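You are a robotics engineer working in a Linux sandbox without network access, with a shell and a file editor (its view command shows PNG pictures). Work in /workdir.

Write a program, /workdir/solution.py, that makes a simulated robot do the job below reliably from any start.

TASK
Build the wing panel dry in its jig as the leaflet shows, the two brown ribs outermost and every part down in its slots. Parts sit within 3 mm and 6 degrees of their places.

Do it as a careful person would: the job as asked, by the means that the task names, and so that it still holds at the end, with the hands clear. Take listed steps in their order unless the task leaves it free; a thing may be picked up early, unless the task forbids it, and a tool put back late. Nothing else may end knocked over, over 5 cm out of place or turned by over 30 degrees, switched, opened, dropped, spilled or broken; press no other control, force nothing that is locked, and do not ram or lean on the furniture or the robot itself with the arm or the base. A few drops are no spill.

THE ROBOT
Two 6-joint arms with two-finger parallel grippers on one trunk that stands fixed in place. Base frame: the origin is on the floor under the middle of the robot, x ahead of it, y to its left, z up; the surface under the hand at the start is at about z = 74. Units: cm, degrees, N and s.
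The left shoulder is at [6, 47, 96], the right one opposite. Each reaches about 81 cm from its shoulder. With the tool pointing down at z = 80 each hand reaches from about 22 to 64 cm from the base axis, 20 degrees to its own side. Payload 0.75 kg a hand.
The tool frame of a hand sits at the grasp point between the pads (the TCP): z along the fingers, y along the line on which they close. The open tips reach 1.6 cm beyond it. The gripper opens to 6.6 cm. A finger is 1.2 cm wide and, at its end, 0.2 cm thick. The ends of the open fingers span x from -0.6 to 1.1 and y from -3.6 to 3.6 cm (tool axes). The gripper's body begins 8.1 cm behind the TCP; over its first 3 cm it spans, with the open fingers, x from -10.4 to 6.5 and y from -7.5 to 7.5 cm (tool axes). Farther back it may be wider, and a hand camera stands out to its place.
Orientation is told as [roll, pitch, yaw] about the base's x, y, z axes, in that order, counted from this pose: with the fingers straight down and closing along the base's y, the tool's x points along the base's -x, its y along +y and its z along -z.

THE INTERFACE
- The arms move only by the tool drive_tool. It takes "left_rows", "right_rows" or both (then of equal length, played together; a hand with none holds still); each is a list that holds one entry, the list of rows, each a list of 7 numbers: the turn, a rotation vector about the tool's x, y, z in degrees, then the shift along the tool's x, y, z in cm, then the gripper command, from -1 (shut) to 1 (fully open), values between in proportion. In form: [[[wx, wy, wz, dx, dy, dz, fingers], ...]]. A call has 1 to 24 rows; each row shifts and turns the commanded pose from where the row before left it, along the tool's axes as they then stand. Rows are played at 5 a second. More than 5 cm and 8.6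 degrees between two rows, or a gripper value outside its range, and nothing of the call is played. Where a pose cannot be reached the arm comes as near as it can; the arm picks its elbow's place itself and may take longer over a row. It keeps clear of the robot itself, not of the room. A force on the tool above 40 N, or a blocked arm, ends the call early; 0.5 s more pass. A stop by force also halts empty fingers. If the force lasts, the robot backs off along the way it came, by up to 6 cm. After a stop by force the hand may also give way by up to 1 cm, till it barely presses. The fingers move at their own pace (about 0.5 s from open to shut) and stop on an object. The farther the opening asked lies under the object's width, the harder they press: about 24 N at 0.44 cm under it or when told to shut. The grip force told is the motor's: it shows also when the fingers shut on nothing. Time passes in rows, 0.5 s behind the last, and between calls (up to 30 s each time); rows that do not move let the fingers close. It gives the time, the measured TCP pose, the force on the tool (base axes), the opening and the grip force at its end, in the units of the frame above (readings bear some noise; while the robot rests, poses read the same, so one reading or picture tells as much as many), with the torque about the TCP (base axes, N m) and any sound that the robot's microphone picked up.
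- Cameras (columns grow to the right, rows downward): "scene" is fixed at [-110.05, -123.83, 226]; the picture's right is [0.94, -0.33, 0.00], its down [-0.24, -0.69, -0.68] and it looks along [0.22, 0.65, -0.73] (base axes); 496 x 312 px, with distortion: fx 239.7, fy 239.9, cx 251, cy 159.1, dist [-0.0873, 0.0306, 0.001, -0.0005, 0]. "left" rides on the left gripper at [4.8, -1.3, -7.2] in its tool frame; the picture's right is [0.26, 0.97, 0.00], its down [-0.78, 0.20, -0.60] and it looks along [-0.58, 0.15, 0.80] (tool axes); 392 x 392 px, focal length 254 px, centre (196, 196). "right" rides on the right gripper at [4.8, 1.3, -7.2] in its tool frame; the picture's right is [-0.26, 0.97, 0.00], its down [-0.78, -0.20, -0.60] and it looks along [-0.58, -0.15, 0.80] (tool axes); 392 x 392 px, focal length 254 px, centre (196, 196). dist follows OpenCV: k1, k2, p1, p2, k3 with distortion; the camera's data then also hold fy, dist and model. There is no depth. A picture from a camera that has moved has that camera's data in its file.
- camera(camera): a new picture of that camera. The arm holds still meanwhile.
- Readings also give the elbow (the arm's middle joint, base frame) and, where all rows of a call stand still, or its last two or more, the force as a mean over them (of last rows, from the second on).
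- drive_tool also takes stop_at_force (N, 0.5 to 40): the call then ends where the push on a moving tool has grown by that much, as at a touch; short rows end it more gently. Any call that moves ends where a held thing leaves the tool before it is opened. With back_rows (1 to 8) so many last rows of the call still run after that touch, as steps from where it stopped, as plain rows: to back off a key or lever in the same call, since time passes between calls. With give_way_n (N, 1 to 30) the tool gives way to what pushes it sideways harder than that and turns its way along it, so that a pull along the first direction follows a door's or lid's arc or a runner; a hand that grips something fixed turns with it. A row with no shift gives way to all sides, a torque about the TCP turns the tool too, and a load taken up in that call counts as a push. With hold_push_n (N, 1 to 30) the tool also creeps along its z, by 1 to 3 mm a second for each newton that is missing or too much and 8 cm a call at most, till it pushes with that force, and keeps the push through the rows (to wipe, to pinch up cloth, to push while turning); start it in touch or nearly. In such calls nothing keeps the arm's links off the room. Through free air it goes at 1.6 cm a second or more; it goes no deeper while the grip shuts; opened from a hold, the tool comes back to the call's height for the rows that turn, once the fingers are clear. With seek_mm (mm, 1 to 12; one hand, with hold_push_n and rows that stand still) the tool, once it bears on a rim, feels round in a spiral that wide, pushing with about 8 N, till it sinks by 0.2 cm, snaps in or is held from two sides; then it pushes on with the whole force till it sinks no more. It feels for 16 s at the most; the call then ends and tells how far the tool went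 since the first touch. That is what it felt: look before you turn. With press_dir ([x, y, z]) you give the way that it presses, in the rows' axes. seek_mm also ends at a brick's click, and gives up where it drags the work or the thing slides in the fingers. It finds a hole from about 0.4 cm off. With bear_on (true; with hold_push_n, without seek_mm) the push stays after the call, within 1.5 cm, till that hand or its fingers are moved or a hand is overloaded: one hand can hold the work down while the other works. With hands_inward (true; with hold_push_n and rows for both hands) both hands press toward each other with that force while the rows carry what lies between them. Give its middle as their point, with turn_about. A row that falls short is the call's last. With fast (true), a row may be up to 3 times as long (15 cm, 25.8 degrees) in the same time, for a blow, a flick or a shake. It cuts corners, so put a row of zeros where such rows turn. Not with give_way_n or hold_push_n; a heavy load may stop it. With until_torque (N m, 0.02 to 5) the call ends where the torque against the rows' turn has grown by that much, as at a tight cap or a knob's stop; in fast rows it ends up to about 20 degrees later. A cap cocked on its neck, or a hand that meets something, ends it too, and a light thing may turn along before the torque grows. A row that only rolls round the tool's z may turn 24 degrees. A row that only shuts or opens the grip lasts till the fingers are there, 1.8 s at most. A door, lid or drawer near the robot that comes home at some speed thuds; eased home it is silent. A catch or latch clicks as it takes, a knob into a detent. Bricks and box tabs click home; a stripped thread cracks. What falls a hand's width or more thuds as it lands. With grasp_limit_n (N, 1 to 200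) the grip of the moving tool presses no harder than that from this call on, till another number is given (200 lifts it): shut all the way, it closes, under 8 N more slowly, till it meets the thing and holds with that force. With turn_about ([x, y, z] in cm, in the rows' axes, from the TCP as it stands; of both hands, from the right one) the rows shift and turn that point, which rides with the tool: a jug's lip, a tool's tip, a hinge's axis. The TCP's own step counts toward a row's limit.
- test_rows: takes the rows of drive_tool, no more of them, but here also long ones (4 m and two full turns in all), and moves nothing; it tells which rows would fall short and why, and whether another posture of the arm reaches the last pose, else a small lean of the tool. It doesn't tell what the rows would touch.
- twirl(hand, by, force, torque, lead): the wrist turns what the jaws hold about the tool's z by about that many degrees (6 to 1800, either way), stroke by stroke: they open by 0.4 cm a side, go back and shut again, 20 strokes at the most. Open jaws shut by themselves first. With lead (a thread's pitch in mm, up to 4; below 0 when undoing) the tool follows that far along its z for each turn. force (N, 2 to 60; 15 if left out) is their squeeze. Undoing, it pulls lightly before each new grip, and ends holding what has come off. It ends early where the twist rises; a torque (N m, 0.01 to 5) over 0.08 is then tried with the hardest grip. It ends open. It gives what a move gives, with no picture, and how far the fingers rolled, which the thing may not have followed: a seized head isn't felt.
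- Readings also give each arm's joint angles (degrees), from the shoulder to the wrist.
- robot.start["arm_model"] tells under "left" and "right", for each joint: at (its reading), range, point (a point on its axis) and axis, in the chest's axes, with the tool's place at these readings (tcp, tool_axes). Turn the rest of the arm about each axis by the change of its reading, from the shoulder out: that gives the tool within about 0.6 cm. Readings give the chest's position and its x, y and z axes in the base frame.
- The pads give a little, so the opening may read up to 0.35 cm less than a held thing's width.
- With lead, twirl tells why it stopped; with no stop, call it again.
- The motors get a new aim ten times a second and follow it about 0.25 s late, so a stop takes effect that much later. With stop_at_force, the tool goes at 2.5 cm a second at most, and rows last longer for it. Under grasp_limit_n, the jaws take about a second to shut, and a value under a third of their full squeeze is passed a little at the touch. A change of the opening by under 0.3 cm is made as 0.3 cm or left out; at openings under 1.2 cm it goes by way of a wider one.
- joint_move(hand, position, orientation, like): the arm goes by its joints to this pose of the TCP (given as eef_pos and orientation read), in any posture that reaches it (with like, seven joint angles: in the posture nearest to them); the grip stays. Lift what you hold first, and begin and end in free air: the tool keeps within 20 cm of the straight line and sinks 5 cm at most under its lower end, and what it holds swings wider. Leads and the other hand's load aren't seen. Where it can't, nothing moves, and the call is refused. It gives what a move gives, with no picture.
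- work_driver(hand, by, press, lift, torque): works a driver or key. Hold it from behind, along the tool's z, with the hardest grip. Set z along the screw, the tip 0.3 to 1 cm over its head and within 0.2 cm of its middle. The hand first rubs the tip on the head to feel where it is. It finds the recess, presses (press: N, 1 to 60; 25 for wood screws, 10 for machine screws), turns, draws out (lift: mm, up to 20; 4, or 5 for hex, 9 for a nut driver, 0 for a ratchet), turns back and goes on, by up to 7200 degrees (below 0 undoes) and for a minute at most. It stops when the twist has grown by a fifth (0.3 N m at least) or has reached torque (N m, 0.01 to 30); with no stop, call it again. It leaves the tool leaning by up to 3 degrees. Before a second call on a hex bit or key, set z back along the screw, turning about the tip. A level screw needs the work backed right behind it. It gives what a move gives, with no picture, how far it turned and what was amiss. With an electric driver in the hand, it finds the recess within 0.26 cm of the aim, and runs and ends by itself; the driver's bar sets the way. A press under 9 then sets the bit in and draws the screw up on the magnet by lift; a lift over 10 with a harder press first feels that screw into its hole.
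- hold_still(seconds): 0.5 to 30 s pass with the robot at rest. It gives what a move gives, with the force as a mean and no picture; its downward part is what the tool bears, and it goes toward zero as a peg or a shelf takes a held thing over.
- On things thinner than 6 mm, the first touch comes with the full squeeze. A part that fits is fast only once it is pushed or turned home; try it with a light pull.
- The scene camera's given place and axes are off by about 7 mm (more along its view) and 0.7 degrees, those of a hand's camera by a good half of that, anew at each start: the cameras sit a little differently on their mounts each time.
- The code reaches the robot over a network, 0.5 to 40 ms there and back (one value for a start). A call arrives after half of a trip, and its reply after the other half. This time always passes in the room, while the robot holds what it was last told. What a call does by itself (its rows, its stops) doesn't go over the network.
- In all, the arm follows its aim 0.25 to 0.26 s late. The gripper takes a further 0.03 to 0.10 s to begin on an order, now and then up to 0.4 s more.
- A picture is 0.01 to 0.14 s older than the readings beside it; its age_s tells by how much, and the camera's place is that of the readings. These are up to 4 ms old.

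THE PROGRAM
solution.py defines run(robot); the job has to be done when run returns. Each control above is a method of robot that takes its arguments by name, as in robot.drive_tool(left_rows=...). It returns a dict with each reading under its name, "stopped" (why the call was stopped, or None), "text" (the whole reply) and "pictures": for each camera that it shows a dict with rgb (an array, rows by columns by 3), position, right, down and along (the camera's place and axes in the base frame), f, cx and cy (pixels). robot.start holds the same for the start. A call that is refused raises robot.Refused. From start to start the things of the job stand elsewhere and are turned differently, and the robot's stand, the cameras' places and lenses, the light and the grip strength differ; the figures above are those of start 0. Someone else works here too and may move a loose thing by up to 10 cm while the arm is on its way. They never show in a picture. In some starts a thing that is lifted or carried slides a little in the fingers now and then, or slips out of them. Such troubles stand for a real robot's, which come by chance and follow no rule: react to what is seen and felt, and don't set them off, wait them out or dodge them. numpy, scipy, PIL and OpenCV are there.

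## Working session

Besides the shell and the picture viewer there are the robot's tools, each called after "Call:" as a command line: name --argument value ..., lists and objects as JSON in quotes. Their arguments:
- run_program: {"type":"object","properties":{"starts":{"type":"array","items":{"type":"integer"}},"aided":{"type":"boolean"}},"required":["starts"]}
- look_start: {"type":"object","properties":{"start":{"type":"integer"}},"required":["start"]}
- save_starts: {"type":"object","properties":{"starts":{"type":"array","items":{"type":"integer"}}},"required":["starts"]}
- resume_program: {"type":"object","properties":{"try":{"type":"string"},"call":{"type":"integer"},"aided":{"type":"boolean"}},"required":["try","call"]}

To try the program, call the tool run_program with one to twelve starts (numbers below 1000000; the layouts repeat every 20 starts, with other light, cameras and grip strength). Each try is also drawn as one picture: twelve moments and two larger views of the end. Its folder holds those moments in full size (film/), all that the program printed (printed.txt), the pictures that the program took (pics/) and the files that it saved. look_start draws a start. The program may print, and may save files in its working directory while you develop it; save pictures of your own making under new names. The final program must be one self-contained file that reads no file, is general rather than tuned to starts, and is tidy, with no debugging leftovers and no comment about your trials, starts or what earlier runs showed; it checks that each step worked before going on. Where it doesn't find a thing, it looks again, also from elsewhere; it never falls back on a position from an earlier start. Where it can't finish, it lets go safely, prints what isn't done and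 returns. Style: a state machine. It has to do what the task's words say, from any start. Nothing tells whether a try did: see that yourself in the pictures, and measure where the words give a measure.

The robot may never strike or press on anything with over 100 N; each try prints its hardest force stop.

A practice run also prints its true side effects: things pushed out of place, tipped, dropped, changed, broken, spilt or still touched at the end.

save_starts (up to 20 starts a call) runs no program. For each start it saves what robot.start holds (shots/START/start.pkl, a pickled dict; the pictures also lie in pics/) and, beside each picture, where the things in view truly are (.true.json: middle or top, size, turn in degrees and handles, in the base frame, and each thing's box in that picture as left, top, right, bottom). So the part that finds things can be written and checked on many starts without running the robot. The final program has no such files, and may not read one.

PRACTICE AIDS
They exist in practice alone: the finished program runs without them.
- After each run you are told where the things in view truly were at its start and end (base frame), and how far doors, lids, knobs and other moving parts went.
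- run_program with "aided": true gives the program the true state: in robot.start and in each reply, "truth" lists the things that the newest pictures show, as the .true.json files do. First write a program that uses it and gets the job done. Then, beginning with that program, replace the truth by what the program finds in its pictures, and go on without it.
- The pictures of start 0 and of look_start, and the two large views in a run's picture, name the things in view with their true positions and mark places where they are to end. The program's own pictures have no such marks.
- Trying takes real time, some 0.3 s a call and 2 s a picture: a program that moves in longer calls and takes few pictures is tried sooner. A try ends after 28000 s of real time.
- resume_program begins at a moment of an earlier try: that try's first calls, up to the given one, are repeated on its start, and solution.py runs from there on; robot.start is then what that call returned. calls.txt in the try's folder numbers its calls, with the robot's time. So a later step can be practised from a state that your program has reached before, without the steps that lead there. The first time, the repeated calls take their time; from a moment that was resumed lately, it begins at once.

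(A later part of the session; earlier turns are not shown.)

Call:
run_program --starts '[72,73,74,75,76,77,78,79,80,81,82,83]' --aided true

```text
start 72: the program ran to its end; ended at 2163 s after 906 calls; force stops 0; side effects: none; picture: runs/033_start72/film.png
truly, at the start (base frame, cm): main spar middle [39.9, 0.4, 76.0], turned -84.0 degrees; rear spar middle [36.0, 0.0, 75.5], turned -84.0 degrees; end rib middle [52.4, 35.3, 76.1], turned -93.0 degrees; foam core rib middle [52.8, 42.3, 76.1], turned -93.0 degrees; foam core rib middle [52.6, 38.8, 76.1], turned -93.0 degrees; foam core rib middle [52.2, 31.8, 76.1], turned -93.0 degrees; foam core rib middle [52.0, 28.3, 76.1], turned -93.0 degrees; foam core rib middle [51.5, 21.3, 76.1], turned -93.0 degrees; end rib middle [51.7, 24.8, 76.1], turned -93.0 degrees; servo mount middle [39.5, 25.3, 75.5], turned -78.0 degrees; servo mount middle [38.6, 36.9, 75.5], turned 6.0 degrees; carbon tube middle [49.8, -25.1, 75.9], turned 1.0 degrees; spruce stringer middle [49.9, -29.1, 75.8], turned 1.0 degrees; leading edge strip middle [50.0, -33.8, 76.5], turned 1.0 degrees; trailing edge strip middle [53.0, -48.1, 74.6], turned 178.0 degrees; spar holder middle [37.9, 0.2, 74.8], turned -84.0 degrees
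truly, at the end (base frame, cm): main spar middle [52.2, -3.5, 77.6], turned -90.0 degrees; rear spar middle [59.7, -3.5, 77.1], turned -90.0 degrees; foam core rib middle [55.3, -13.6, 77.7], turned -90.0 degrees; foam core rib middle [55.3, -8.6, 77.7], turned -90.0 degrees; foam core rib middle [55.3, -3.5, 77.7], turned -90.0 degrees; foam core rib middle [55.3, 1.4, 77.7], turned -90.0 degrees; foam core rib middle [55.3, 6.5, 77.7], turned -90.0 degrees; servo mount middle [56.0, -11.1, 77.7], turned -90.0 degrees; servo mount middle [56.0, 3.9, 77.7], turned -90.0 degrees; carbon tube middle [50.2, -3.8, 78.4], turned 90.0 degrees; spruce stringer middle [57.8, -3.6, 78.2], turned 90.0 degrees; leading edge strip middle [47.6, -3.6, 77.3], turned -90.0 degrees; trailing edge strip middle [64.3, -10.9, 77.9], turned -84.0 degrees; blue mailer left inner wall middle [46.7, -63.1, 74.1], turned to 0.0 degrees (shut 90.0, open 0.0); blue mailer left front ear middle [38.0, -71.0, 74.1], turned to -0.0 degrees (shut 90.0, open 0.0); blue mailer left wall top middle [46.7, -66.5, 74.1], turned to 0.0 degrees (shut 90.0, open 0.0)
truly, parts that move: blue mailer left inner wall turns from 90 (shut) to 0 (open) degrees: 0 at the start, 0 to 0 on the way, 0 at the end; blue mailer left front ear turns from 90 (shut) to 0 (open) degrees: -0 at the start, -0 to -0 on the way, -0 at the end; blue mailer left wall top turns from 90 (shut) to 0 (open) degrees: 0 at the start, 0 to 0 on the way, 0 at the end
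seated 14 troubles 19 the trailing edge is not where it was calls 902 clock 2163.2 cpu 1312

start 73: the program ran to its end; ended at 1787 s after 851 calls; force stops 0; side effects: none; picture: runs/033_start73/film.png
truly, at the start (base frame, cm): main spar middle [32.8, -21.6, 76.0], turned -87.0 degrees; end rib middle [55.8, 19.1, 76.1], turned -92.0 degrees; foam core rib middle [56.0, 26.1, 76.1], turned -92.0 degrees; foam core rib middle [55.9, 22.6, 76.1], turned -92.0 degrees; foam core rib middle [55.7, 15.6, 76.1], turned -92.0 degrees; foam core rib middle [55.6, 12.1, 76.1], turned -92.0 degrees; foam core rib middle [55.4, 5.1, 76.1], turned -92.0 degrees; end rib middle [55.5, 8.6, 76.1], turned -92.0 degrees; servo mount middle [36.8, 9.4, 75.5], turned 111.0 degrees; servo mount middle [32.4, 18.9, 75.5], turned -50.0 degrees; carbon tube middle [44.3, -43.1, 75.9], turned 0.0 degrees; spruce stringer middle [44.2, -47.1, 75.8], turned 0.0 degrees; leading edge strip middle [54.6, -65.0, 75.1], turned -1.0 degrees; trailing edge strip middle [43.9, -56.2, 76.0], turned -14.0 degrees; strip holder middle [44.2, -51.3, 75.0], turned -90.0 degrees; rib holder middle [55.7, 15.6, 74.7], turned -92.0 degrees
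truly, at the end (base frame, cm): main spar middle [47.2, -18.5, 77.6], turned 90.0 degrees; rear spar middle [54.7, -18.5, 77.1], turned 90.0 degrees; end rib middle [50.3, -33.5, 77.7], turned -90.0 degrees; foam core rib middle [50.3, -28.5, 77.7], turned -90.0 degrees; foam core rib middle [50.3, -23.5, 77.7], turned -90.0 degrees; foam core rib middle [50.3, -18.5, 77.7], turned -90.0 degrees; foam core rib middle [50.3, -13.5, 77.7], turned -90.0 degrees; foam core rib middle [50.3, -8.5, 77.7], turned -90.0 degrees; end rib middle [50.3, -3.5, 77.7], turned -90.0 degrees; servo mount middle [51.0, -25.9, 77.7], turned -90.0 degrees; servo mount middle [51.0, -10.9, 77.7], turned -90.0 degrees; carbon tube middle [45.2, -18.5, 78.4], turned -90.0 degrees; spruce stringer middle [52.8, -18.5, 78.2], turned -90.0 degrees; leading edge strip middle [42.6, -18.6, 77.3], turned -90.0 degrees; trailing edge strip middle [58.9, -18.6, 76.8], turned -90.0 degrees; strip holder middle [44.2, -51.3, 75.0], turned -91.0 degrees
truly, parts that move: blue mailer left inner wall turns from 90 (shut) to 0 (open) degrees: 0 at the start, 0 to 0 on the way, 0 at the end; blue mailer left front ear turns from 90 (shut) to 0 (open) degrees: -0 at the start, -0 to -0 on the way, -0 at the end; blue mailer left outer wall turns from 90 (shut) to 0 (open) degrees: -0 at the start, -0 to -0 on the way, -0 at the end; blue mailer left back ear turns from 90 (shut) to 0 (open) degrees: 0 at the start, 0 to 0 on the way, 0 at the end; blue mailer left wall top turns from 90 (shut) to 0 (open) degrees: 0 at the start, 0 to 0 on the way, 0 at the end; blue mailer left lid wing turns from 90 (shut) to 0 (open) degrees: 0 at the start, 0 to 0 on the way, 0 at the end
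seated 15 troubles 6 the trailing edge is not where it was calls 847 clock 1787.0 cpu 555

start 74: the program ran to its end; ended at 2007 s after 952 calls; force stops 0; side effects: none; picture: runs/033_start74/film.png
truly, at the start (base frame, cm): main spar middle [35.3, -9.9, 76.0], turned -90.0 degrees; rear spar middle [30.3, 11.2, 74.9], turned -94.0 degrees; end rib middle [54.6, 30.5, 76.1], turned -74.0 degrees; foam core rib middle [52.6, 37.2, 76.1], turned -74.0 degrees; foam core rib middle [53.6, 33.8, 76.1], turned -74.0 degrees; foam core rib middle [55.6, 27.1, 76.1], turned -74.0 degrees; foam core rib middle [56.6, 23.7, 76.1], turned -74.0 degrees; foam core rib middle [58.5, 17.0, 76.1], turned -74.0 degrees; end rib middle [57.5, 20.4, 76.1], turned -74.0 degrees; servo mount middle [37.1, 16.8, 75.5], turned 100.0 degrees; servo mount middle [38.4, 25.4, 75.5], turned -116.0 degrees; carbon tube middle [58.3, -30.3, 75.9], turned 10.0 degrees; spruce stringer middle [59.0, -34.2, 75.8], turned 10.0 degrees; leading edge strip middle [59.8, -38.9, 76.5], turned 10.0 degrees; trailing edge strip middle [66.1, -49.8, 75.4], turned -18.0 degrees; rib holder middle [55.6, 27.1, 74.7], turned -74.0 degrees
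truly, at the end (base frame, cm): main spar middle [47.2, -8.5, 77.6], turned -90.0 degrees; rear spar middle [54.7, -8.5, 77.1], turned -90.0 degrees; end rib middle [50.1, 6.5, 77.7], turned -90.0 degrees; foam core rib middle [50.2, -13.4, 77.7], turned -90.0 degrees; foam core rib middle [50.2, -18.5, 77.7], turned -90.0 degrees; foam core rib middle [50.2, 1.5, 77.7], turned -90.0 degrees; foam core rib middle [50.2, -8.4, 77.7], turned -90.0 degrees; foam core rib middle [50.2, -3.5, 77.7], turned -91.0 degrees; end rib middle [50.3, -23.5, 77.7], turned -90.0 degrees; servo mount middle [51.0, -1.0, 77.7], turned -90.0 degrees; servo mount middle [51.0, -16.0, 77.7], turned -90.0 degrees; carbon tube middle [45.1, -8.5, 78.4], turned 90.0 degrees; spruce stringer middle [52.7, -8.6, 78.2], turned 90.0 degrees; leading edge strip middle [42.6, -8.6, 77.3], turned -90.0 degrees; trailing edge strip middle [58.9, -8.5, 76.8], turned -90.0 degrees; blue mailer left inner wall middle [41.7, -68.1, 74.1], turned to 0.0 degrees (shut 90.0, open 0.0)
truly, parts that move: blue mailer left inner wall turns from 90 (shut) to 0 (open) degrees: 0 at the start, 0 to 0 on the way, 0 at the end
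seated 15 troubles 8 the trailing edge is not where it was calls 948 clock 2007.1 cpu 671

start 75: the program ran to its end; ended at 1923 s after 949 calls; force stops 0; side effects: none; picture: runs/033_start75/film.png
truly, at the start (base frame, cm): main spar middle [36.7, 3.2, 76.0], turned -81.0 degrees; rear spar middle [32.8, 2.5, 75.5], turned -81.0 degrees; end rib middle [52.0, 33.5, 76.1], turned -79.0 degrees; foam core rib middle [50.7, 40.4, 76.1], turned -79.0 degrees; foam core rib middle [51.4, 36.9, 76.1], turned -79.0 degrees; foam core rib middle [52.6, 30.1, 76.1], turned -79.0 degrees; foam core rib middle [53.3, 26.6, 76.1], turned -79.0 degrees; foam core rib middle [54.6, 19.7, 76.1], turned -79.0 degrees; end rib middle [53.9, 23.2, 76.1], turned -79.0 degrees; servo mount middle [38.1, 43.0, 75.5], turned -30.0 degrees; servo mount middle [35.6, 29.5, 75.5], turned -12.0 degrees; carbon tube middle [51.0, -29.1, 75.9], turned -2.0 degrees; spruce stringer middle [50.9, -33.1, 75.8], turned -2.0 degrees; leading edge strip middle [50.7, -37.8, 76.5], turned -2.0 degrees; trailing edge strip middle [51.3, -50.6, 75.6], turned -146.0 degrees; spar holder middle [34.8, 2.9, 74.8], turned -81.0 degrees
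truly, at the end (base frame, cm): main spar middle [47.2, -3.4, 77.6], turned -90.0 degrees; rear spar middle [54.7, -3.5, 77.1], turned -90.0 degrees; end rib middle [50.1, 11.5, 77.7], turned -91.0 degrees; foam core rib middle [50.1, -13.5, 77.7], turned -91.0 degrees; foam core rib middle [50.1, -8.4, 77.7], turned -91.0 degrees; foam core rib middle [50.1, 6.6, 77.7], turned -91.0 degrees; foam core rib middle [50.1, -3.4, 77.7], turned -91.0 degrees; foam core rib middle [50.1, 1.5, 77.7], turned -91.0 degrees; end rib middle [50.1, -18.5, 77.7], turned -91.0 degrees; servo mount middle [51.0, -11.0, 77.7], turned -90.0 degrees; servo mount middle [50.9, 4.0, 77.7], turned -90.0 degrees; carbon tube middle [45.0, -3.4, 78.4], turned 90.0 degrees; spruce stringer middle [52.6, -3.4, 78.2], turned 90.0 degrees; leading edge strip middle [42.6, -3.4, 77.3], turned -90.0 degrees; trailing edge strip middle [58.9, -3.5, 76.8], turned -90.0 degrees; blue mailer left inner wall middle [41.7, -63.1, 74.2], turned to -0.0 degrees (shut 90.0, open 0.0)
truly, parts that move: blue mailer left inner wall turns from 90 (shut) to 0 (open) degrees: 0 at the start, 0 to 0 on the way, -0 at the end
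seated 15 troubles 9 the trailing edge is not where it was calls 943 clock 1922.8 cpu 582

start 76: the program ran to its end; ended at 1905 s after 902 calls; force stops 0; side effects: none; picture: runs/033_start76/film.png
truly, at the start (base frame, cm): main spar middle [34.5, 5.3, 76.0], turned -82.0 degrees; rear spar middle [30.5, 4.7, 75.5], turned -82.0 degrees; end rib middle [56.2, 34.4, 76.1], turned -84.0 degrees; foam core rib middle [55.5, 41.4, 76.1], turned -84.0 degrees; foam core rib middle [55.9, 37.9, 76.1], turned -84.0 degrees; foam core rib middle [56.6, 30.9, 76.1], turned -84.0 degrees; foam core rib middle [56.9, 27.4, 76.1], turned -84.0 degrees; foam core rib middle [57.6, 20.5, 76.1], turned -84.0 degrees; end rib middle [57.3, 23.9, 76.1], turned -84.0 degrees; servo mount middle [41.8, 31.1, 75.5], turned -117.0 degrees; carbon tube middle [43.2, -26.2, 75.9], turned 8.0 degrees; spruce stringer middle [43.8, -30.2, 75.8], turned 8.0 degrees; leading edge strip middle [44.5, -34.8, 76.5], turned 8.0 degrees; trailing edge strip middle [58.3, -52.9, 74.6], turned 178.0 degrees; spar holder middle [32.5, 5.0, 74.8], turned -82.0 degrees; rib holder middle [56.6, 30.9, 74.7], turned -84.0 degrees
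truly, at the end (base frame, cm): main spar middle [47.2, -3.5, 77.6], turned -90.0 degrees; rear spar middle [54.7, -3.5, 77.1], turned -90.0 degrees; end rib middle [50.3, 11.5, 77.7], turned -90.0 degrees; foam core rib middle [50.2, -13.5, 77.7], turned -90.0 degrees; foam core rib middle [50.3, -8.5, 77.7], turned -90.0 degrees; foam core rib middle [50.2, 6.5, 77.7], turned -90.0 degrees; foam core rib middle [50.2, -3.5, 77.7], turned -90.0 degrees; foam core rib middle [50.2, 1.5, 77.7], turned -90.0 degrees; end rib middle [50.2, -18.5, 77.7], turned -90.0 degrees; servo mount middle [51.0, -11.1, 77.7], turned -90.0 degrees; servo mount middle [51.0, 4.0, 77.7], turned -90.0 degrees; carbon tube middle [45.1, -3.4, 78.4], turned -90.0 degrees; spruce stringer middle [52.8, -3.5, 78.2], turned -90.0 degrees; leading edge strip middle [42.5, -3.5, 77.3], turned -90.0 degrees; trailing edge strip middle [58.8, -3.4, 76.8], turned -90.0 degrees; blue mailer left inner wall middle [41.7, -63.1, 74.1], turned to 0.0 degrees (shut 90.0, open 0.0)
truly, parts that move: blue mailer left inner wall turns from 90 (shut) to 0 (open) degrees: 0 at the start, 0 to 0 on the way, 0 at the end; blue mailer left front ear turns from 90 (shut) to 0 (open) degrees: -0 at the start, -0 to -0 on the way, -0 at the end; blue mailer left outer wall turns from 90 (shut) to 0 (open) degrees: -0 at the start, -0 to -0 on the way, -0 at the end; blue mailer left back ear turns from 90 (shut) to 0 (open) degrees: 0 at the start, 0 to 0 on the way, 0 at the end; blue mailer front wall turns from 90 (shut) to 0 (open) degrees: 0 at the start, 0 to 0 on the way, 0 at the end; blue mailer left lid wing turns from 90 (shut) to 0 (open) degrees: 0 at the start, 0 to 0 on the way, 0 at the end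; blue mailer left wall top turns from 90 (shut) to 0 (open) degrees: 0 at the start, 0 to 0 on the way, 0 at the end; blue mailer lid turns from 90 (shut) to 0 (open) degrees: -0 at the start, -0 to -0 on the way, -0 at the end
seated 15 troubles 9 the carbon tube is not down in its slots calls 898 clock 1905.5 cpu 771

start 77: the program ran to its end; ended at 2112 s after 909 calls; force stops 0; side effects: none; picture: runs/033_start77/film.png
truly, at the start (base frame, cm): main spar middle [38.2, -5.7, 76.0], turned -85.0 degrees; rear spar middle [34.3, -6.0, 75.5], turned -85.0 degrees; end rib middle [60.6, 29.8, 76.1], turned -84.0 degrees; foam core rib middle [59.8, 36.7, 76.1], turned -84.0 degrees; foam core rib middle [60.2, 33.3, 76.1], turned -84.0 degrees; foam core rib middle [61.0, 26.3, 76.1], turned -84.0 degrees; foam core rib middle [61.4, 22.8, 76.1], turned -84.0 degrees; foam core rib middle [62.1, 15.9, 76.1], turned -84.0 degrees; end rib middle [61.7, 19.3, 76.1], turned -84.0 degrees; servo mount middle [39.2, 20.7, 75.5], turned -35.0 degrees; servo mount middle [41.0, 31.6, 75.5], turned -168.0 degrees; carbon tube middle [51.4, -34.2, 75.9], turned 5.0 degrees; spruce stringer middle [51.8, -38.2, 75.8], turned 5.0 degrees; leading edge strip middle [51.7, -56.2, 75.1], turned -1.0 degrees; trailing edge strip middle [52.7, -49.2, 76.0], turned 5.0 degrees; spar holder middle [36.2, -5.9, 74.8], turned -85.0 degrees
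truly, at the end (base frame, cm): main spar middle [52.2, -8.5, 77.6], turned -90.0 degrees; rear spar middle [59.7, -8.5, 77.1], turned -90.0 degrees; end rib middle [55.3, 6.5, 77.7], turned -90.0 degrees; foam core rib middle [55.3, -18.5, 77.7], turned -90.0 degrees; foam core rib middle [55.3, -13.5, 77.7], turned -90.0 degrees; foam core rib middle [55.3, -8.5, 77.7], turned -90.0 degrees; foam core rib middle [55.3, 1.5, 77.7], turned -90.0 degrees; foam core rib middle [55.3, -3.5, 77.7], turned -90.0 degrees; end rib middle [55.3, -23.5, 77.7], turned -90.0 degrees; servo mount middle [56.0, -16.0, 77.7], turned -90.0 degrees; servo mount middle [56.0, -0.9, 77.7], turned -90.0 degrees; carbon tube middle [50.2, -8.3, 78.4], turned -90.0 degrees; spruce stringer middle [57.8, -8.5, 78.2], turned 90.0 degrees; leading edge strip middle [47.6, -8.5, 77.3], turned -90.0 degrees; trailing edge strip middle [63.0, -15.7, 77.2], turned -97.0 degrees; blue mailer left inner wall middle [46.7, -68.1, 74.1], turned to 0.0 degrees (shut 90.0, open 0.0)
truly, parts that move: blue mailer left inner wall turns from 90 (shut) to 0 (open) degrees: 0 at the start, 0 to 0 on the way, 0 at the end; blue mailer left front ear turns from 90 (shut) to 0 (open) degrees: -0 at the start, -0 to -0 on the way, -0 at the end; blue mailer left outer wall turns from 90 (shut) to 0 (open) degrees: -0 at the start, -0 to -0 on the way, -0 at the end; blue mailer left back ear turns from 90 (shut) to 0 (open) degrees: 0 at the start, 0 to 0 on the way, 0 at the end; blue mailer left lid wing turns from 90 (shut) to 0 (open) degrees: 0 at the start, 0 to 0 on the way, 0 at the end; blue mailer left wall top turns from 90 (shut) to 0 (open) degrees: 0 at the start, 0 to 0 on the way, 0 at the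 end
seated 14 troubles 17 the trailing edge is not where it was calls 903 clock 2111.6 cpu 1110

start 78: the program ran to its end; ended at 1674 s after 785 calls; force stops 0; side effects: none; picture: runs/033_start78/film.png
truly, at the start (base frame, cm): main spar middle [35.8, 2.8, 76.0], turned -96.0 degrees; rear spar middle [31.8, 3.2, 75.5], turned -96.0 degrees; end rib middle [56.1, 34.0, 76.1], turned -87.0 degrees; foam core rib middle [55.7, 41.0, 76.1], turned -87.0 degrees; foam core rib middle [55.9, 37.5, 76.1], turned -87.0 degrees; foam core rib middle [56.3, 30.5, 76.1], turned -87.0 degrees; foam core rib middle [56.5, 27.0, 76.1], turned -87.0 degrees; foam core rib middle [56.9, 20.0, 76.1], turned -87.0 degrees; end rib middle [56.7, 23.5, 76.1], turned -87.0 degrees; servo mount middle [32.8, 40.4, 75.5], turned -127.0 degrees; servo mount middle [44.3, 32.7, 75.5], turned 176.0 degrees; carbon tube middle [50.0, -27.1, 75.9], turned 9.0 degrees; spruce stringer middle [50.6, -31.1, 75.8], turned 9.0 degrees; leading edge strip middle [51.3, -35.8, 76.5], turned 9.0 degrees; trailing edge strip middle [56.8, -44.8, 75.4], turned 169.0 degrees; spar holder middle [33.8, 3.0, 74.8], turned -96.0 degrees
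truly, at the end (base frame, cm): main spar middle [47.2, -3.5, 77.6], turned -90.0 degrees; rear spar middle [54.7, -3.4, 77.1], turned -90.0 degrees; end rib middle [50.2, 11.5, 77.7], turned -90.0 degrees; foam core rib middle [50.2, -13.5, 77.7], turned -90.0 degrees; foam core rib middle [50.2, -8.5, 77.7], turned -90.0 degrees; foam core rib middle [50.2, -3.5, 77.7], turned -90.0 degrees; foam core rib middle [50.1, 6.6, 77.7], turned -89.0 degrees; foam core rib middle [50.2, 1.5, 77.7], turned -90.0 degrees; end rib middle [50.2, -18.5, 77.7], turned -90.0 degrees; servo mount middle [51.0, -11.0, 77.7], turned -90.0 degrees; servo mount middle [51.0, 3.9, 77.7], turned -90.0 degrees; carbon tube middle [45.1, -3.4, 78.4], turned 90.0 degrees; spruce stringer middle [52.7, -3.5, 78.2], turned 90.0 degrees; leading edge strip middle [42.6, -3.5, 77.3], turned -90.0 degrees; trailing edge strip middle [58.9, -3.5, 76.8], turned -90.0 degrees; blue mailer left inner wall middle [41.7, -63.1, 74.1], turned to 0.0 degrees (shut 90.0, open 0.0)
truly, parts that move: blue mailer left inner wall turns from 90 (shut) to 0 (open) degrees: 0 at the start, 0 to 0 on the way, 0 at the end; blue mailer left front ear turns from 90 (shut) to 0 (open) degrees: -0 at the start, -0 to -0 on the way, -0 at the end
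seated 15 troubles 6 the trailing edge is not where it was calls 781 clock 1674.2 cpu 624

start 79: the program ran to its end; ended at 2018 s after 981 calls; force stops 0; side effects: none; picture: runs/033_start79/film.png
truly, at the start (base frame, cm): main spar middle [38.2, -6.1, 76.0], turned -94.0 degrees; rear spar middle [34.2, -5.8, 75.5], turned -94.0 degrees; end rib middle [60.9, 29.4, 76.1], turned -79.0 degrees; foam core rib middle [59.6, 36.3, 76.1], turned -79.0 degrees; foam core rib middle [60.3, 32.8, 76.1], turned -79.0 degrees; foam core rib middle [61.6, 26.0, 76.1], turned -79.0 degrees; foam core rib middle [62.3, 22.5, 76.1], turned -79.0 degrees; foam core rib middle [63.6, 15.6, 76.1], turned -79.0 degrees; end rib middle [62.9, 19.1, 76.1], turned -79.0 degrees; servo mount middle [45.3, 22.1, 75.5], turned 118.0 degrees; servo mount middle [46.2, 32.4, 75.5], turned 107.0 degrees; carbon tube middle [53.6, -31.5, 75.9], turned -4.0 degrees; spruce stringer middle [53.3, -35.5, 75.8], turned -4.0 degrees; leading edge strip middle [53.0, -40.2, 76.5], turned -4.0 degrees; trailing edge strip middle [51.7, -54.2, 75.5], turned 25.0 degrees; spar holder middle [36.2, -6.0, 74.8], turned -94.0 degrees
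truly, at the end (base frame, cm): main spar middle [52.2, -8.5, 77.6], turned -90.0 degrees; rear spar middle [59.7, -8.5, 77.1], turned -90.0 degrees; end rib middle [55.2, 6.5, 77.7], turned -90.0 degrees; foam core rib middle [55.2, -18.5, 77.7], turned -90.0 degrees; foam core rib middle [55.2, -13.5, 77.7], turned -90.0 degrees; foam core rib middle [55.2, -8.5, 77.7], turned -90.0 degrees; foam core rib middle [55.2, 1.5, 77.7], turned -90.0 degrees; foam core rib middle [55.2, -3.5, 77.7], turned -90.0 degrees; end rib middle [55.2, -23.6, 77.7], turned -90.0 degrees; servo mount middle [56.0, -16.0, 77.7], turned -90.0 degrees; servo mount middle [56.0, -1.0, 77.7], turned -90.0 degrees; carbon tube middle [50.1, -8.6, 78.4], turned 90.0 degrees; spruce stringer middle [57.7, -8.6, 78.2], turned 90.0 degrees; leading edge strip middle [47.6, -8.4, 77.3], turned -90.0 degrees; trailing edge strip middle [63.8, -8.5, 76.8], turned -90.0 degrees; blue mailer left inner wall middle [46.7, -68.1, 74.1], turned to 0.0 degrees (shut 90.0, open 0.0)
truly, parts that move: blue mailer left inner wall turns from 90 (shut) to 0 (open) degrees: 0 at the start, 0 to 0 on the way, 0 at the end; blue mailer left front ear turns from 90 (shut) to 0 (open) degrees: -0 at the start, -0 to -0 on the way, -0 at the end; blue mailer left outer wall turns from 90 (shut) to 0 (open) degrees: -0 at the start, -0 to -0 on the way, -0 at the end; blue mailer left back ear turns from 90 (shut) to 0 (open) degrees: 0 at the start, 0 to 0 on the way, 0 at the end; blue mailer front wall turns from 90 (shut) to 0 (open) degrees: 0 at the start, 0 to 0 on the way, 0 at the end; blue mailer left wall top turns from 90 (shut) to 0 (open) degrees: 0 at the start, 0 to 0 on the way, 0 at the end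; blue mailer left lid wing turns from 90 (shut) to 0 (open) degrees: 0 at the start, 0 to 0 on the way, 0 at the end; blue mailer back wall turns from 90 (shut) to 0 (open) degrees: -0 at the start, -0 to -0 on the way, -0 at the end
seated 15 troubles 6 the trailing edge is not where it was calls 977 clock 2018.0 cpu 580

start 80: the program ran to its end; ended at 1994 s after 918 calls; force stops 0; side effects: none; picture: runs/033_start80/film.png
truly, at the start (base frame, cm): main spar middle [39.4, 1.3, 76.0], turned -98.0 degrees; rear spar middle [35.4, 1.9, 75.5], turned -98.0 degrees; end rib middle [63.7, 40.8, 76.1], turned -96.0 degrees; foam core rib middle [64.4, 47.7, 76.1], turned -96.0 degrees; foam core rib middle [64.1, 44.3, 76.1], turned -96.0 degrees; foam core rib middle [63.3, 37.3, 76.1], turned -96.0 degrees; foam core rib middle [62.9, 33.8, 76.1], turned -96.0 degrees; foam core rib middle [62.2, 26.9, 76.1], turned -96.0 degrees; end rib middle [62.5, 30.4, 76.1], turned -96.0 degrees; servo mount middle [43.4, 47.4, 75.5], turned -30.0 degrees; servo mount middle [39.5, 25.4, 75.5], turned -12.0 degrees; carbon tube middle [45.3, -25.9, 75.9], turned 6.0 degrees; spruce stringer middle [45.7, -29.9, 75.8], turned 6.0 degrees; leading edge strip middle [46.2, -34.6, 76.5], turned 6.0 degrees; trailing edge strip middle [63.8, -46.2, 74.6], turned 6.0 degrees; spar holder middle [37.4, 1.6, 74.8], turned -98.0 degrees
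truly, at the end (base frame, cm): main spar middle [52.2, 1.6, 77.6], turned -90.0 degrees; rear spar middle [59.7, 1.5, 77.1], turned -90.0 degrees; end rib middle [55.2, 16.6, 77.7], turned -90.0 degrees; foam core rib middle [55.2, -3.4, 77.7], turned -90.0 degrees; foam core rib middle [55.2, 11.5, 77.7], turned -90.0 degrees; foam core rib middle [55.2, -8.4, 77.7], turned -90.0 degrees; foam core rib middle [55.2, 1.5, 77.7], turned -90.0 degrees; foam core rib middle [55.2, 6.5, 77.7], turned -90.0 degrees; end rib middle [55.2, -13.5, 77.7], turned -90.0 degrees; servo mount middle [56.0, -6.0, 77.7], turned -90.0 degrees; servo mount middle [56.0, 9.0, 77.7], turned -91.0 degrees; carbon tube middle [50.1, 1.7, 78.4], turned 90.0 degrees; spruce stringer middle [57.7, 1.6, 78.2], turned -90.0 degrees; leading edge strip middle [47.5, 1.4, 77.3], turned -90.0 degrees; trailing edge strip middle [63.8, 1.6, 76.8], turned -90.0 degrees; blue mailer left front ear middle [38.1, -66.0, 74.1], turned to -0.0 degrees (shut 90.0, open 0.0)
truly, parts that move: blue mailer left inner wall turns from 90 (shut) to 0 (open) degrees: 0 at the start, 0 to 0 on the way, 0 at the end; blue mailer left front ear turns from 90 (shut) to 0 (open) degrees: -0 at the start, -0 to -0 on the way, -0 at the end; blue mailer left back ear turns from 90 (shut) to 0 (open) degrees: 0 at the start, 0 to 0 on the way, 0 at the end
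seated 15 troubles 8 the trailing edge is not where it was calls 912 clock 1994.4 cpu 689

start 81: the program ran to its end; ended at 1879 s after 902 calls; force stops 0; side effects: none; picture: runs/033_start81/film.png
truly, at the start (base frame, cm): main spar middle [34.0, -18.0, 76.0], turned -87.0 degrees; rear spar middle [30.0, -18.3, 75.5], turned -87.0 degrees; end rib middle [55.4, 19.1, 76.1], turned -97.0 degrees; foam core rib middle [56.2, 26.1, 76.1], turned -97.0 degrees; foam core rib middle [55.8, 22.6, 76.1], turned -97.0 degrees; foam core rib middle [55.0, 15.7, 76.1], turned -97.0 degrees; foam core rib middle [54.5, 12.2, 76.1], turned -97.0 degrees; foam core rib middle [53.7, 5.2, 76.1], turned -97.0 degrees; end rib middle [54.1, 8.7, 76.1], turned -97.0 degrees; servo mount middle [32.7, 22.1, 75.5], turned -77.0 degrees; servo mount middle [34.6, 7.6, 75.5], turned 170.0 degrees; carbon tube middle [41.7, -43.5, 75.9], turned 6.0 degrees; spruce stringer middle [42.1, -47.5, 75.8], turned 6.0 degrees; leading edge strip middle [47.2, -66.6, 75.1], turned -176.0 degrees; trailing edge strip middle [43.2, -58.4, 76.0], turned 6.0 degrees; spar holder middle [32.0, -18.1, 74.8], turned -87.0 degrees
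truly, at the end (base frame, cm): main spar middle [47.2, -18.5, 77.6], turned 90.0 degrees; rear spar middle [54.7, -18.5, 77.1], turned 90.0 degrees; end rib middle [50.2, -33.5, 77.7], turned -91.0 degrees; foam core rib middle [50.2, -28.5, 77.7], turned -91.0 degrees; foam core rib middle [50.2, -23.5, 77.7], turned -90.0 degrees; foam core rib middle [50.2, -18.5, 77.7], turned -90.0 degrees; foam core rib middle [50.3, -13.5, 77.7], turned -90.0 degrees; foam core rib middle [50.3, -8.5, 77.7], turned -90.0 degrees; end rib middle [50.3, -3.5, 77.7], turned -91.0 degrees; servo mount middle [50.9, -10.9, 77.7], turned -90.0 degrees; servo mount middle [50.9, -26.0, 77.7], turned -90.0 degrees; carbon tube middle [45.2, -18.5, 78.4], turned -90.0 degrees; spruce stringer middle [52.8, -18.7, 78.2], turned -90.0 degrees; leading edge strip middle [42.6, -18.5, 77.3], turned -90.0 degrees; trailing edge strip middle [58.9, -18.6, 76.8], turned -90.0 degrees; strip holder middle [42.5, -51.7, 75.0], turned -84.0 degrees
truly, parts that move: blue mailer left inner wall turns from 90 (shut) to 0 (open) degrees: 0 at the start, 0 to 0 on the way, 0 at the end
seated 15 troubles 6 the trailing edge is not where it was calls 896 clock 1878.7 cpu 560

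start 82: the program ran to its end; ended at 1604 s after 782 calls; force stops 0; side effects: none; picture: runs/033_start82/film.png
truly, at the start (base frame, cm): main spar middle [34.7, 4.9, 76.0], turned -87.0 degrees; rear spar middle [30.7, 4.7, 75.5], turned -87.0 degrees; end rib middle [50.0, 32.7, 76.1], turned -87.0 degrees; foam core rib middle [49.6, 39.7, 76.1], turned -87.0 degrees; foam core rib middle [49.8, 36.2, 76.1], turned -87.0 degrees; foam core rib middle [50.2, 29.2, 76.1], turned -87.0 degrees; foam core rib middle [50.4, 25.7, 76.1], turned -87.0 degrees; foam core rib middle [50.8, 18.7, 76.1], turned -87.0 degrees; end rib middle [50.6, 22.2, 76.1], turned -87.0 degrees; servo mount middle [33.8, 32.5, 75.5], turned -20.0 degrees; servo mount middle [36.3, 42.0, 75.5], turned -17.0 degrees; carbon tube middle [48.4, -27.3, 75.9], turned 2.0 degrees; spruce stringer middle [48.6, -31.2, 75.8], turned 2.0 degrees; leading edge strip middle [48.7, -36.0, 76.5], turned 2.0 degrees; trailing edge strip middle [56.1, -49.3, 74.6], turned -1.0 degrees; spar holder middle [32.7, 4.8, 74.8], turned -87.0 degrees
truly, at the end (base frame, cm): main spar middle [47.2, -3.5, 77.6], turned -90.0 degrees; rear spar middle [54.7, -3.5, 77.1], turned -90.0 degrees; end rib middle [50.2, -18.5, 77.7], turned -90.0 degrees; foam core rib middle [50.2, -13.5, 77.7], turned -90.0 degrees; foam core rib middle [50.2, -8.5, 77.7], turned -90.0 degrees; foam core rib middle [50.2, -3.5, 77.7], turned -90.0 degrees; foam core rib middle [50.2, 6.5, 77.7], turned -90.0 degrees; foam core rib middle [50.2, 1.6, 77.7], turned -90.0 degrees; end rib middle [50.2, 11.5, 77.7], turned -90.0 degrees; servo mount middle [51.0, 4.1, 77.7], turned -90.0 degrees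; servo mount middle [51.0, -10.9, 77.7], turned -90.0 degrees; carbon tube middle [45.1, -3.5, 78.4], turned -90.0 degrees; spruce stringer middle [52.7, -3.6, 78.2], turned -90.0 degrees; leading edge strip middle [42.5, -3.6, 77.3], turned -90.0 degrees; trailing edge strip middle [58.8, -3.5, 76.8], turned -90.0 degrees; blue mailer left inner wall middle [41.7, -63.1, 74.1], turned to 0.0 degrees (shut 90.0, open 0.0)
truly, parts that move: blue mailer left inner wall turns from 90 (shut) to 0 (open) degrees: 0 at the start, 0 to 0 on the way, 0 at the end; blue mailer left outer wall turns from 90 (shut) to 0 (open) degrees: -0 at the start, -0 to -0 on the way, -0 at the end; blue mailer left front ear turns from 90 (shut) to 0 (open) degrees: -0 at the start, -0 to -0 on the way, -0 at the end; blue mailer left lid wing turns from 90 (shut) to 0 (open) degrees: 0 at the start, 0 to 0 on the way, 0 at the end; blue mailer back wall turns from 90 (shut) to 0 (open) degrees: -0 at the start, -0 to -0 on the way, -0 at the end; blue mailer left wall top turns from 90 (shut) to 0 (open) degrees: 0 at the start, 0 to 0 on the way, 0 at the end; blue mailer left back ear turns from 90 (shut) to 0 (open) degrees: 0 at the start, 0 to 0 on the way, 0 at the end; blue mailer front wall turns from 90 (shut) to 0 (open) degrees: 0 at the start, 0 to 0 on the way, 0 at the end
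seated 15 troubles 4 the trailing edge is not where it was calls 778 clock 1604.3 cpu 500

start 83: the program ran to its end; ended at 2458 s after 1104 calls; force stops 0; side effects: none; picture: runs/033_start83/film.png
truly, at the start (base frame, cm): main spar middle [42.8, -9.7, 76.0], turned -88.0 degrees; rear spar middle [38.8, -9.9, 75.5], turned -88.0 degrees; end rib middle [56.6, 26.3, 76.1], turned -83.0 degrees; foam core rib middle [56.1, 29.7, 76.1], turned -83.0 degrees; foam core rib middle [57.0, 22.8, 76.1], turned -83.0 degrees; foam core rib middle [57.4, 19.3, 76.1], turned -83.0 degrees; foam core rib middle [58.3, 12.4, 76.1], turned -83.0 degrees; end rib middle [57.8, 15.8, 76.1], turned -83.0 degrees; servo mount middle [40.9, 16.7, 75.5], turned 92.0 degrees; servo mount middle [37.6, 24.9, 75.5], turned 96.0 degrees; carbon tube middle [53.0, -38.5, 75.9], turned -8.0 degrees; spruce stringer middle [52.5, -42.5, 75.8], turned -8.0 degrees; leading edge strip middle [51.9, -47.2, 76.5], turned -8.0 degrees; trailing edge strip middle [56.0, -57.9, 75.8], turned -156.0 degrees; spar holder middle [40.8, -9.8, 74.8], turned -88.0 degrees; rib holder middle [57.0, 22.8, 74.7], turned -83.0 degrees
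truly, at the end (base frame, cm): main spar middle [52.2, -13.5, 77.6], turned -90.0 degrees; rear spar middle [59.7, -13.5, 77.1], turned -90.0 degrees; end rib middle [55.2, -28.5, 77.7], turned -91.0 degrees; foam core rib middle [55.2, -18.5, 77.7], turned -91.0 degrees; foam core rib middle [55.2, -23.5, 77.7], turned -91.0 degrees; foam core rib middle [55.2, -13.5, 77.7], turned -91.0 degrees; foam core rib middle [55.2, -8.5, 77.7], turned -91.0 degrees; foam core rib middle [55.2, -3.5, 77.7], turned -91.0 degrees; end rib middle [55.2, 1.5, 77.7], turned -91.0 degrees; servo mount middle [56.0, -21.1, 77.7], turned -90.0 degrees; servo mount middle [55.9, -6.0, 77.7], turned -90.0 degrees; carbon tube middle [50.1, -13.5, 78.4], turned -90.0 degrees; spruce stringer middle [57.7, -13.5, 78.2], turned 90.0 degrees; leading edge strip middle [47.6, -13.5, 77.3], turned -90.0 degrees; trailing edge strip middle [63.9, -13.6, 76.8], turned -90.0 degrees; strip holder middle [52.2, -46.8, 75.0], turned -97.0 degrees
truly, parts that move: blue mailer left inner wall turns from 90 (shut) to 0 (open) degrees: 0 at the start, 0 to 0 on the way, 0 at the end; blue mailer left front ear turns from 90 (shut) to 0 (open) degrees: -0 at the start, -0 to -0 on the way, -0 at the end; blue mailer left outer wall turns from 90 (shut) to 0 (open) degrees: -0 at the start, -0 to -0 on the way, -0 at the end; blue mailer left back ear turns from 90 (shut) to 0 (open) degrees: 0 at the start, 0 to 0 on the way, 0 at the end; blue mailer left lid wing turns from 90 (shut) to 0 (open) degrees: 0 at the start, 0 to 0 on the way, 0 at the end; blue mailer back wall turns from 90 (shut) to 0 (open) degrees: -0 at the start, -0 to -0 on the way, -0 at the end
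seated 15 troubles 13 the trailing edge is not where it was calls 1096 clock 2458.4 cpu 933
```

```bash
cd /workdir; for s in 72 77; do echo "== $s"; awk '/TEST DROP trailing/{f=1} f' runs/033_start$s/notes.txt | grep -v "miss \[" | cut -c1-170 | head -75; done
```

```text
== 72
  STOPPED 807 TEST DROP trailing edge at [ 62.8 -11.8  84. ]
   INTERRUPTED TEST DROP trailing edge at [ 62.8 -11.8  84. ]
   TROUBLE 1 TEST DROP trailing edge at [ 62.8 -11.8  84. ]
[807] recover
   TROUBLE 2 the trailing edge is not where it was
[811] survey
   match_standing trailing edge 0.57 490 [63.47 -9.95 77.16] [0.09 0.02 1.  ]
   match_fallen trailing edge 0.72 582 [ 63.52 -10.29  77.94] [-0.19  0.    0.98]
   missing {}
   found trailing edge [ 63.53 -10.39  77.93] up [-0.19  0.01  0.98] heading 3
[824] examine
   match_standing trailing edge 0.73 972 [ 63.48 -10.45  77.92] [-0.19  0.02  0.98]
   match_fallen trailing edge 0.73 972 [ 63.48 -10.45  77.92] [-0.19  0.02  0.98]
   examined trailing edge [ 63.48 -10.46  77.92] up [-0.19  0.02  0.98] heading 3
[835] approach trailing edge right cost 21.5 lean 19 at [  0.12 -12.5   -0.5 ] [ 63.48 -10.46  77.92] up [-0.19  0.02  0.98] heading 3
   located trailing edge 0.72 306 [ 0.04  0.05 -0.01 -0.02  0.05 -0.  ] max [0.03 0.05 0.02]
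[837] pick
   INTERRUPTED the fingers missed the trailing edge
   TROUBLE 3 the fingers missed the trailing edge
[843] recover
   TROUBLE 4 the trailing edge is not where it was
[846] survey
   match_standing trailing edge 0.3 727 [ 65.04 -11.21  76.86] [0.02 0.05 1.  ]
   match_fallen trailing edge 0.64 623 [ 64.42 -10.1   78.  ] [-0.76  0.06 -0.65]
   missing {}
   found trailing edge [ 64.42 -10.1   78.  ] up [-0.76  0.06 -0.65] heading -173
   TROUBLE 5 the trailing edge is not where it was
[852] survey
   match_standing trailing edge 0.36 178 [ 63.73 -12.32  74.67] [-0.12  0.01  0.99]
   match_fallen trailing edge 0.74 460 [ 63.93 -10.16  77.43] [-0.94  0.03 -0.33]
   missing {}
   found trailing edge [ 63.93 -10.15  77.42] up [-0.94  0.04 -0.33] heading -173
   TROUBLE 6 the trailing edge is not where it was
[858] survey
   match_standing trailing edge 0.18 719 [ 65.76 -12.28  76.51] [-0.23 -0.    0.97]
   match_fallen trailing edge 0.65 612 [ 64.36 -10.16  77.88] [-0.81 -0.05  0.58]
   missing {}
   found trailing edge [ 64.37 -10.17  77.88] up [-0.81 -0.05  0.58] heading 7
   TROUBLE 7 the trailing edge is not where it was
[864] survey
   match_standing trailing edge 0.49 321 [64.52 -5.19 75.46] [ 0.12 -0.02  0.99]
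   match_fallen trailing edge 0.67 624 [ 64.3  -10.12  77.89] [-0.82 -0.05  0.57]
   missing {}
   found trailing edge [ 64.3  -10.12  77.89] up [-0.82 -0.05  0.57] heading 7
   TROUBLE 8 the trailing edge is not where it was
[870] survey
   match_standing trailing edge 0.29 819 [64.05 -9.53 78.16] [-0.26  0.02  0.96]
   match_fallen trailing edge 0.63 622 [ 64.41 -10.09  78.01] [-0.76  0.06 -0.65]
   missing {}
   found trailing edge [ 64.4  -10.09  78.01] up [-0.76  0.06 -0.65] heading -173
   TROUBLE 9 the trailing edge is not where it was
[876] survey
   match_fallen trailing edge 0.66 886 [ 64.27 -10.14  77.85] [-0.83 -0.05  0.56]
   missing {}
   found trailing edge [ 64.28 -10.14  77.85] up [-0.83 -0.05  0.56] heading 7
   TROUBLE 10 the trailing edge is not where it was
[883] survey
   match_standing trailing edge 0.25 338 [ 63.26 -10.43  75.29] [-0.09 -0.08  0.99]
   match_fallen trailing edge 0.68 720 [ 63.85 -10.22  77.64] [-0.95  0.05 -0.31]
   missing {}
   found trailing edge [ 63.85 -10.22  77.64] up [-0.95  0.05 -0.31] heading -173
   TROUBLE 11 the trailing edge is not where it was
[889] survey
   match_standing trailing edge 0.66 168 [65.01 -2.63 74.95] [ 0.07 -0.03  1.  ]
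   match_fallen trailing edge 0.68 666 [ 64.32 -10.01  78.09] [-0.78 -0.05  0.62]
   missing {}
   found trailing edge [ 64.33 -10.02  78.08] up [-0.78 -0.05  0.62] heading 7
   TROUBLE 12 the trailing edge is not where it was
[895] survey
   match_standing trailing edge 0.34 608 [62.65 -6.43 76.79] [-0.07  0.06  1.  ]
   match_fallen trailing edge 0.64 741 [ 64.27 -10.13  77.93] [-0.83 -0.05  0.56]
   missing {}
   found trailing edge [ 64.27 -10.13  77.93] up [-0.83 -0.05  0.56] heading 7
   TROUBLE 13 the trailing edge is not where it was
[901] give_up
== 77
  STOPPED 813 TEST DROP trailing edge at [ 63.  -17.6  85.7]
   INTERRUPTED TEST DROP trailing edge at [ 63.  -17.6  85.7]
   TROUBLE 1 TEST DROP trailing edge at [ 63.  -17.6  85.7]
[813] recover
   TROUBLE 2 the trailing edge is not where it was
[817] survey
   match_standing trailing edge 0.52 492 [ 63.79 -15.04  75.54] [ 0.21 -0.    0.98]
   match_fallen trailing edge 0.74 744 [ 63.24 -15.79  77.98] [-0.22  0.01  0.98]
   missing {}
   found trailing edge [ 63.24 -15.79  77.98] up [-0.22  0.01  0.98] heading 2
[823] examine
   match_standing trailing edge 0.71 975 [ 63.27 -15.8   77.98] [-0.21  0.01  0.98]
   match_fallen trailing edge 0.71 975 [ 63.27 -15.8   77.98] [-0.21  0.01  0.98]
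   examined trailing edge [ 63.27 -15.8   77.98] up [-0.22  0.01  0.98] heading 2
[831] approach trailing edge right cost 19.1 lean 19 at [  0.12 -12.5   -0.5 ] [ 63.27 -15.8   77.98] up [-0.22  0.01  0.98] heading 2
   located trailing edge 0.73 300 [-0.03 -0.   -0.02  0.06 -0.09  0.  ] max [0.04 0.01 0.03]
[834] pick
   width 3.45 grasp [ 0.03 -0.   -0.03  0.    0.14  0.  ]
[841] carry
  STOPPED 842 stopped in row 4 (right hand): the held thing left the tool; the commanded pose is now the measured one
   INTERRUPTED stopped in row 4 (right hand): the held thing left the tool; the commanded pose is now the measured one
   TROUBLE 3 stopped in row 4 (right hand): the held thing left the tool; the commanded pose is now the measured one
[842] recover
   TROUBLE 4 the trailing edge is not where it was
[846] survey
   match_standing trailing edge 0.38 602 [ 63.23 -15.86  77.68] [ 0.07 -0.07  1.  ]
   match_fallen trailing edge 0.63 552 [ 63.15 -15.83  77.21] [ 0.16 -0.07 -0.98]
   missing {}
   found trailing edge [ 63.15 -15.83  77.21] up [ 0.16 -0.07 -0.98] heading -7
   TROUBLE 5 the trailing edge is not where it was
[852] survey
   match_standing trailing edge 0.44 688 [ 63.32 -15.96  77.51] [ 0.09 -0.05  0.99]
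   match_fallen trailing edge 0.54 726 [ 63.2  -15.88  77.1 ] [ 0.16 -0.07 -0.98]
   missing {}
   found trailing edge [ 63.2  -15.88  77.1 ] up [ 0.16 -0.07 -0.98] heading -7
   TROUBLE 6 the trailing edge is not where it was
[858] survey
   match_standing trailing edge 0.43 672 [ 63.34 -15.88  77.55] [ 0.09 -0.06  0.99]
   match_fallen trailing edge 0.57 709 [ 63.17 -15.84  77.17] [ 0.16 -0.07 -0.98]
   missing {}
   found trailing edge [ 63.17 -15.84  77.17] up [ 0.16 -0.07 -0.98] heading -7
   TROUBLE 7 the trailing edge is not where it was
[865] survey
   match_standing trailing edge 0.59 657 [ 63.28 -15.86  77.65] [ 0.06 -0.06  1.  ]
   match_fallen trailing edge 0.68 762 [ 63.16 -15.83  77.21] [ 0.17 -0.07 -0.98]
   missing {}
   found trailing edge [ 63.16 -15.83  77.21] up [ 0.17 -0.07 -0.98] heading -7
   TROUBLE 8 the trailing edge is not where it was
[871] survey
   match_standing trailing edge 0.52 617 [ 63.28 -15.87  77.61] [ 0.08 -0.06  1.  ]
   match_fallen trailing edge 0.65 811 [ 63.16 -15.81  77.24] [ 0.17 -0.07 -0.98]
   missing {}
   found trailing edge [ 63.16 -15.81  77.24] up [ 0.17 -0.07 -0.98] heading -7
   TROUBLE 9 the trailing edge is not where it was
[877] survey
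   match_standing trailing edge 0.45 745 [ 63.26 -15.86  77.7 ] [ 0.06 -0.07  1.  ]
   match_fallen trailing edge 0.63 717 [ 63.16 -15.86  77.2 ] [ 0.17 -0.07 -0.98]
   missing {}
   found trailing edge [ 63.16 -15.86  77.2 ] up [ 0.17 -0.07 -0.98] heading -7
   TROUBLE 10 the trailing edge is not where it was
[883] survey
   match_standing trailing edge 0.5 794 [ 63.46 -14.53  77.43] [ 0.05 -0.07  1.  ]
   match_fallen trailing edge 0.62 785 [ 63.17 -15.82  77.18] [ 0.17 -0.07 -0.98]
   missing {}
   found trailing edge [ 63.17 -15.82  77.18] up [ 0.17 -0.07 -0.98] heading -7
   TROUBLE 11 the trailing edge is not where it was
[889] survey
   match_standing trailing edge 0.5 701 [ 63.25 -15.8   77.69] [ 0.06 -0.07  1.  ]
   match_fallen trailing edge 0.74 720 [ 63.14 -15.82  77.2 ] [ 0.16 -0.07 -0.98]
   missing {}
   found trailing edge [ 63.14 -15.82  77.2 ] up [ 0.16 -0.07 -0.98] heading -7
   TROUBLE 12 the trailing edge is not where it was
[895] survey
   match_standing trailing edge 0.41 684 [ 63.27 -15.78  77.69] [ 0.07 -0.08  0.99]
   match_fallen trailing edge 0.56 705 [ 63.15 -15.81  77.2 ] [ 0.18 -0.08 -0.98]
```

```bash
cd /workdir; for s in 73 74 75 76 78 79 80 81 82 83; do echo "== $s"; grep -E "TROUBLE|STOPPED" runs/033_start$s/notes.txt | grep -v "TROUBLE.*TEST DROP" | cut -c1-110 | sed 's/ is not where it was/ lost/; s/^ *//' | tr '\n' '|'; echo; done
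```

```text
== 73
STOPPED 625 TEST DROP carbon tube at [ 47.7 -38.2  84.8]|TROUBLE 2 the carbon tube lost|STOPPED 717 TEST DROP leading edge at [ 54.3 -55.9  84.1]|TROUBLE 2 the leading edge lost|STOPPED 789 stopped in row 4 (right hand): the held thing left the tool; the commanded pose is now the measu|TROUBLE 1 stopped in row 4 (right hand): the held thing left the tool; the commanded pose is now the measur|TROUBLE 2 the trailing edge lost|
== 74
STOPPED 605 TEST DROP carbon tube at [ 53.4 -30.   87.4]|TROUBLE 2 the carbon tube lost|STOPPED 703 TEST DROP leading edge at [ 51.3 -27.6  87.4]|TROUBLE 2 the leading edge lost|TROUBLE 1 the fingers missed the trailing edge|TROUBLE 2 the trailing edge lost|STOPPED 860 stopped in row 9 (right hand): the held thing left the tool; the commanded pose is now the measu|TROUBLE 3 stopped in row 9 (right hand): the held thing left the tool; the commanded pose is now the measur|TROUBLE 4 the trailing edge lost|
== 75
TROUBLE 1 the end rib lost|TROUBLE 2 a end rib was not found|STOPPED 637 TEST DROP carbon tube at [ 44.8 -24.3  87.3]|TROUBLE 2 the carbon tube lost|TROUBLE 3 the carbon tube is not down in its slots|STOPPED 782 TEST DROP leading edge at [ 48.  -10.6  85.7]|TROUBLE 2 the leading edge lost|STOPPED 876 TEST DROP trailing edge at [ 55.  -22.2  85.9]|TROUBLE 2 the trailing edge lost|
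== 76
STOPPED 624 TEST DROP leading edge at [ 47.9 -23.   86. ]|TROUBLE 2 the leading edge lost|TROUBLE 3 the fingers missed the leading edge|TROUBLE 4 the leading edge lost|STOPPED 737 TEST DROP trailing edge at [ 41.8 -48.2 101. ]|TROUBLE 2 the trailing edge lost|TROUBLE 3 the fingers missed the trailing edge|TROUBLE 4 the trailing edge lost|TROUBLE 1 the carbon tube is not down in its slots|
== 78
STOPPED 597 TEST DROP leading edge at [ 51.1 -31.5  86.8]|TROUBLE 2 the leading edge lost|STOPPED 665 TEST DROP trailing edge at [ 44.9 -34.9  90.6]|TROUBLE 2 the trailing edge lost|STOPPED 693 stopped in row 10 (right hand): the held thing left the tool; the commanded pose is now the meas|TROUBLE 3 stopped in row 10 (right hand): the held thing left the tool; the commanded pose is now the measu|TROUBLE 4 the trailing edge lost|
== 79
STOPPED 697 TEST DROP stringer at [ 46.7 -35.7  86.8]|TROUBLE 2 the stringer lost|STOPPED 804 TEST DROP leading edge at [ 52.  -19.   85.4]|TROUBLE 2 the leading edge lost|STOPPED 890 stopped in row 9 (right hand): the held thing left the tool; the commanded pose is now the measu|TROUBLE 1 stopped in row 9 (right hand): the held thing left the tool; the commanded pose is now the measur|TROUBLE 2 the trailing edge lost|
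== 80
STOPPED 591 TEST DROP stringer at [ 36.3 -28.4  85.7]|TROUBLE 2 the stringer lost|STOPPED 676 TEST DROP leading edge at [ 52.6 -30.2  84.8]|TROUBLE 2 the leading edge lost|STOPPED 741 TEST DROP trailing edge at [ 53.4 -43.2  85.4]|TROUBLE 2 the trailing edge lost|TROUBLE 3 the fingers missed the trailing edge|TROUBLE 4 the trailing edge lost|
== 81
STOPPED 670 TEST DROP carbon tube at [ 46.6 -33.   86.2]|TROUBLE 2 the carbon tube lost|STOPPED 771 TEST DROP leading edge at [ 48.  -22.8  85.7]|TROUBLE 2 the leading edge lost|STOPPED 837 TEST DROP trailing edge at [ 51.8 -43.2  88.7]|TROUBLE 2 the trailing edge lost|
== 82
STOPPED 622 TEST DROP leading edge at [ 49.3 -31.7  85.8]|TROUBLE 2 the leading edge lost|STOPPED 692 TEST DROP trailing edge at [ 63.3 -45.7  85.4]|TROUBLE 2 the trailing edge lost|
== 83
TROUBLE 1 the foam rib lost|STOPPED 700 TEST DROP carbon tube at [ 48.4 -24.6  86.6]|TROUBLE 2 the carbon tube lost|STOPPED 762 TEST DROP stringer at [ 56.5 -39.1  84.1]|TROUBLE 2 the stringer lost|STOPPED 842 TEST DROP leading edge at [ 55.1 -43.9  84.3]|TROUBLE 2 the leading edge lost|STOPPED 978 TEST DROP trailing edge at [ 53.1 -45.8  89.2]|TROUBLE 2 the trailing edge lost|STOPPED 1006 stopped in row 6 (right hand): the held thing left the tool; the commanded pose is now the meas|TROUBLE 3 stopped in row 6 (right hand): the held thing left the tool; the commanded pose is now the measur|TROUBLE 4 the trailing edge lost|STOPPED 1036 stopped in row 6 (right hand): the held thing left the tool; the commanded pose is now the meas|TROUBLE 5 stopped in row 6 (right hand): the held thing left the tool; the commanded pose is now the measur|TROUBLE 6 the trailing edge lost|
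```

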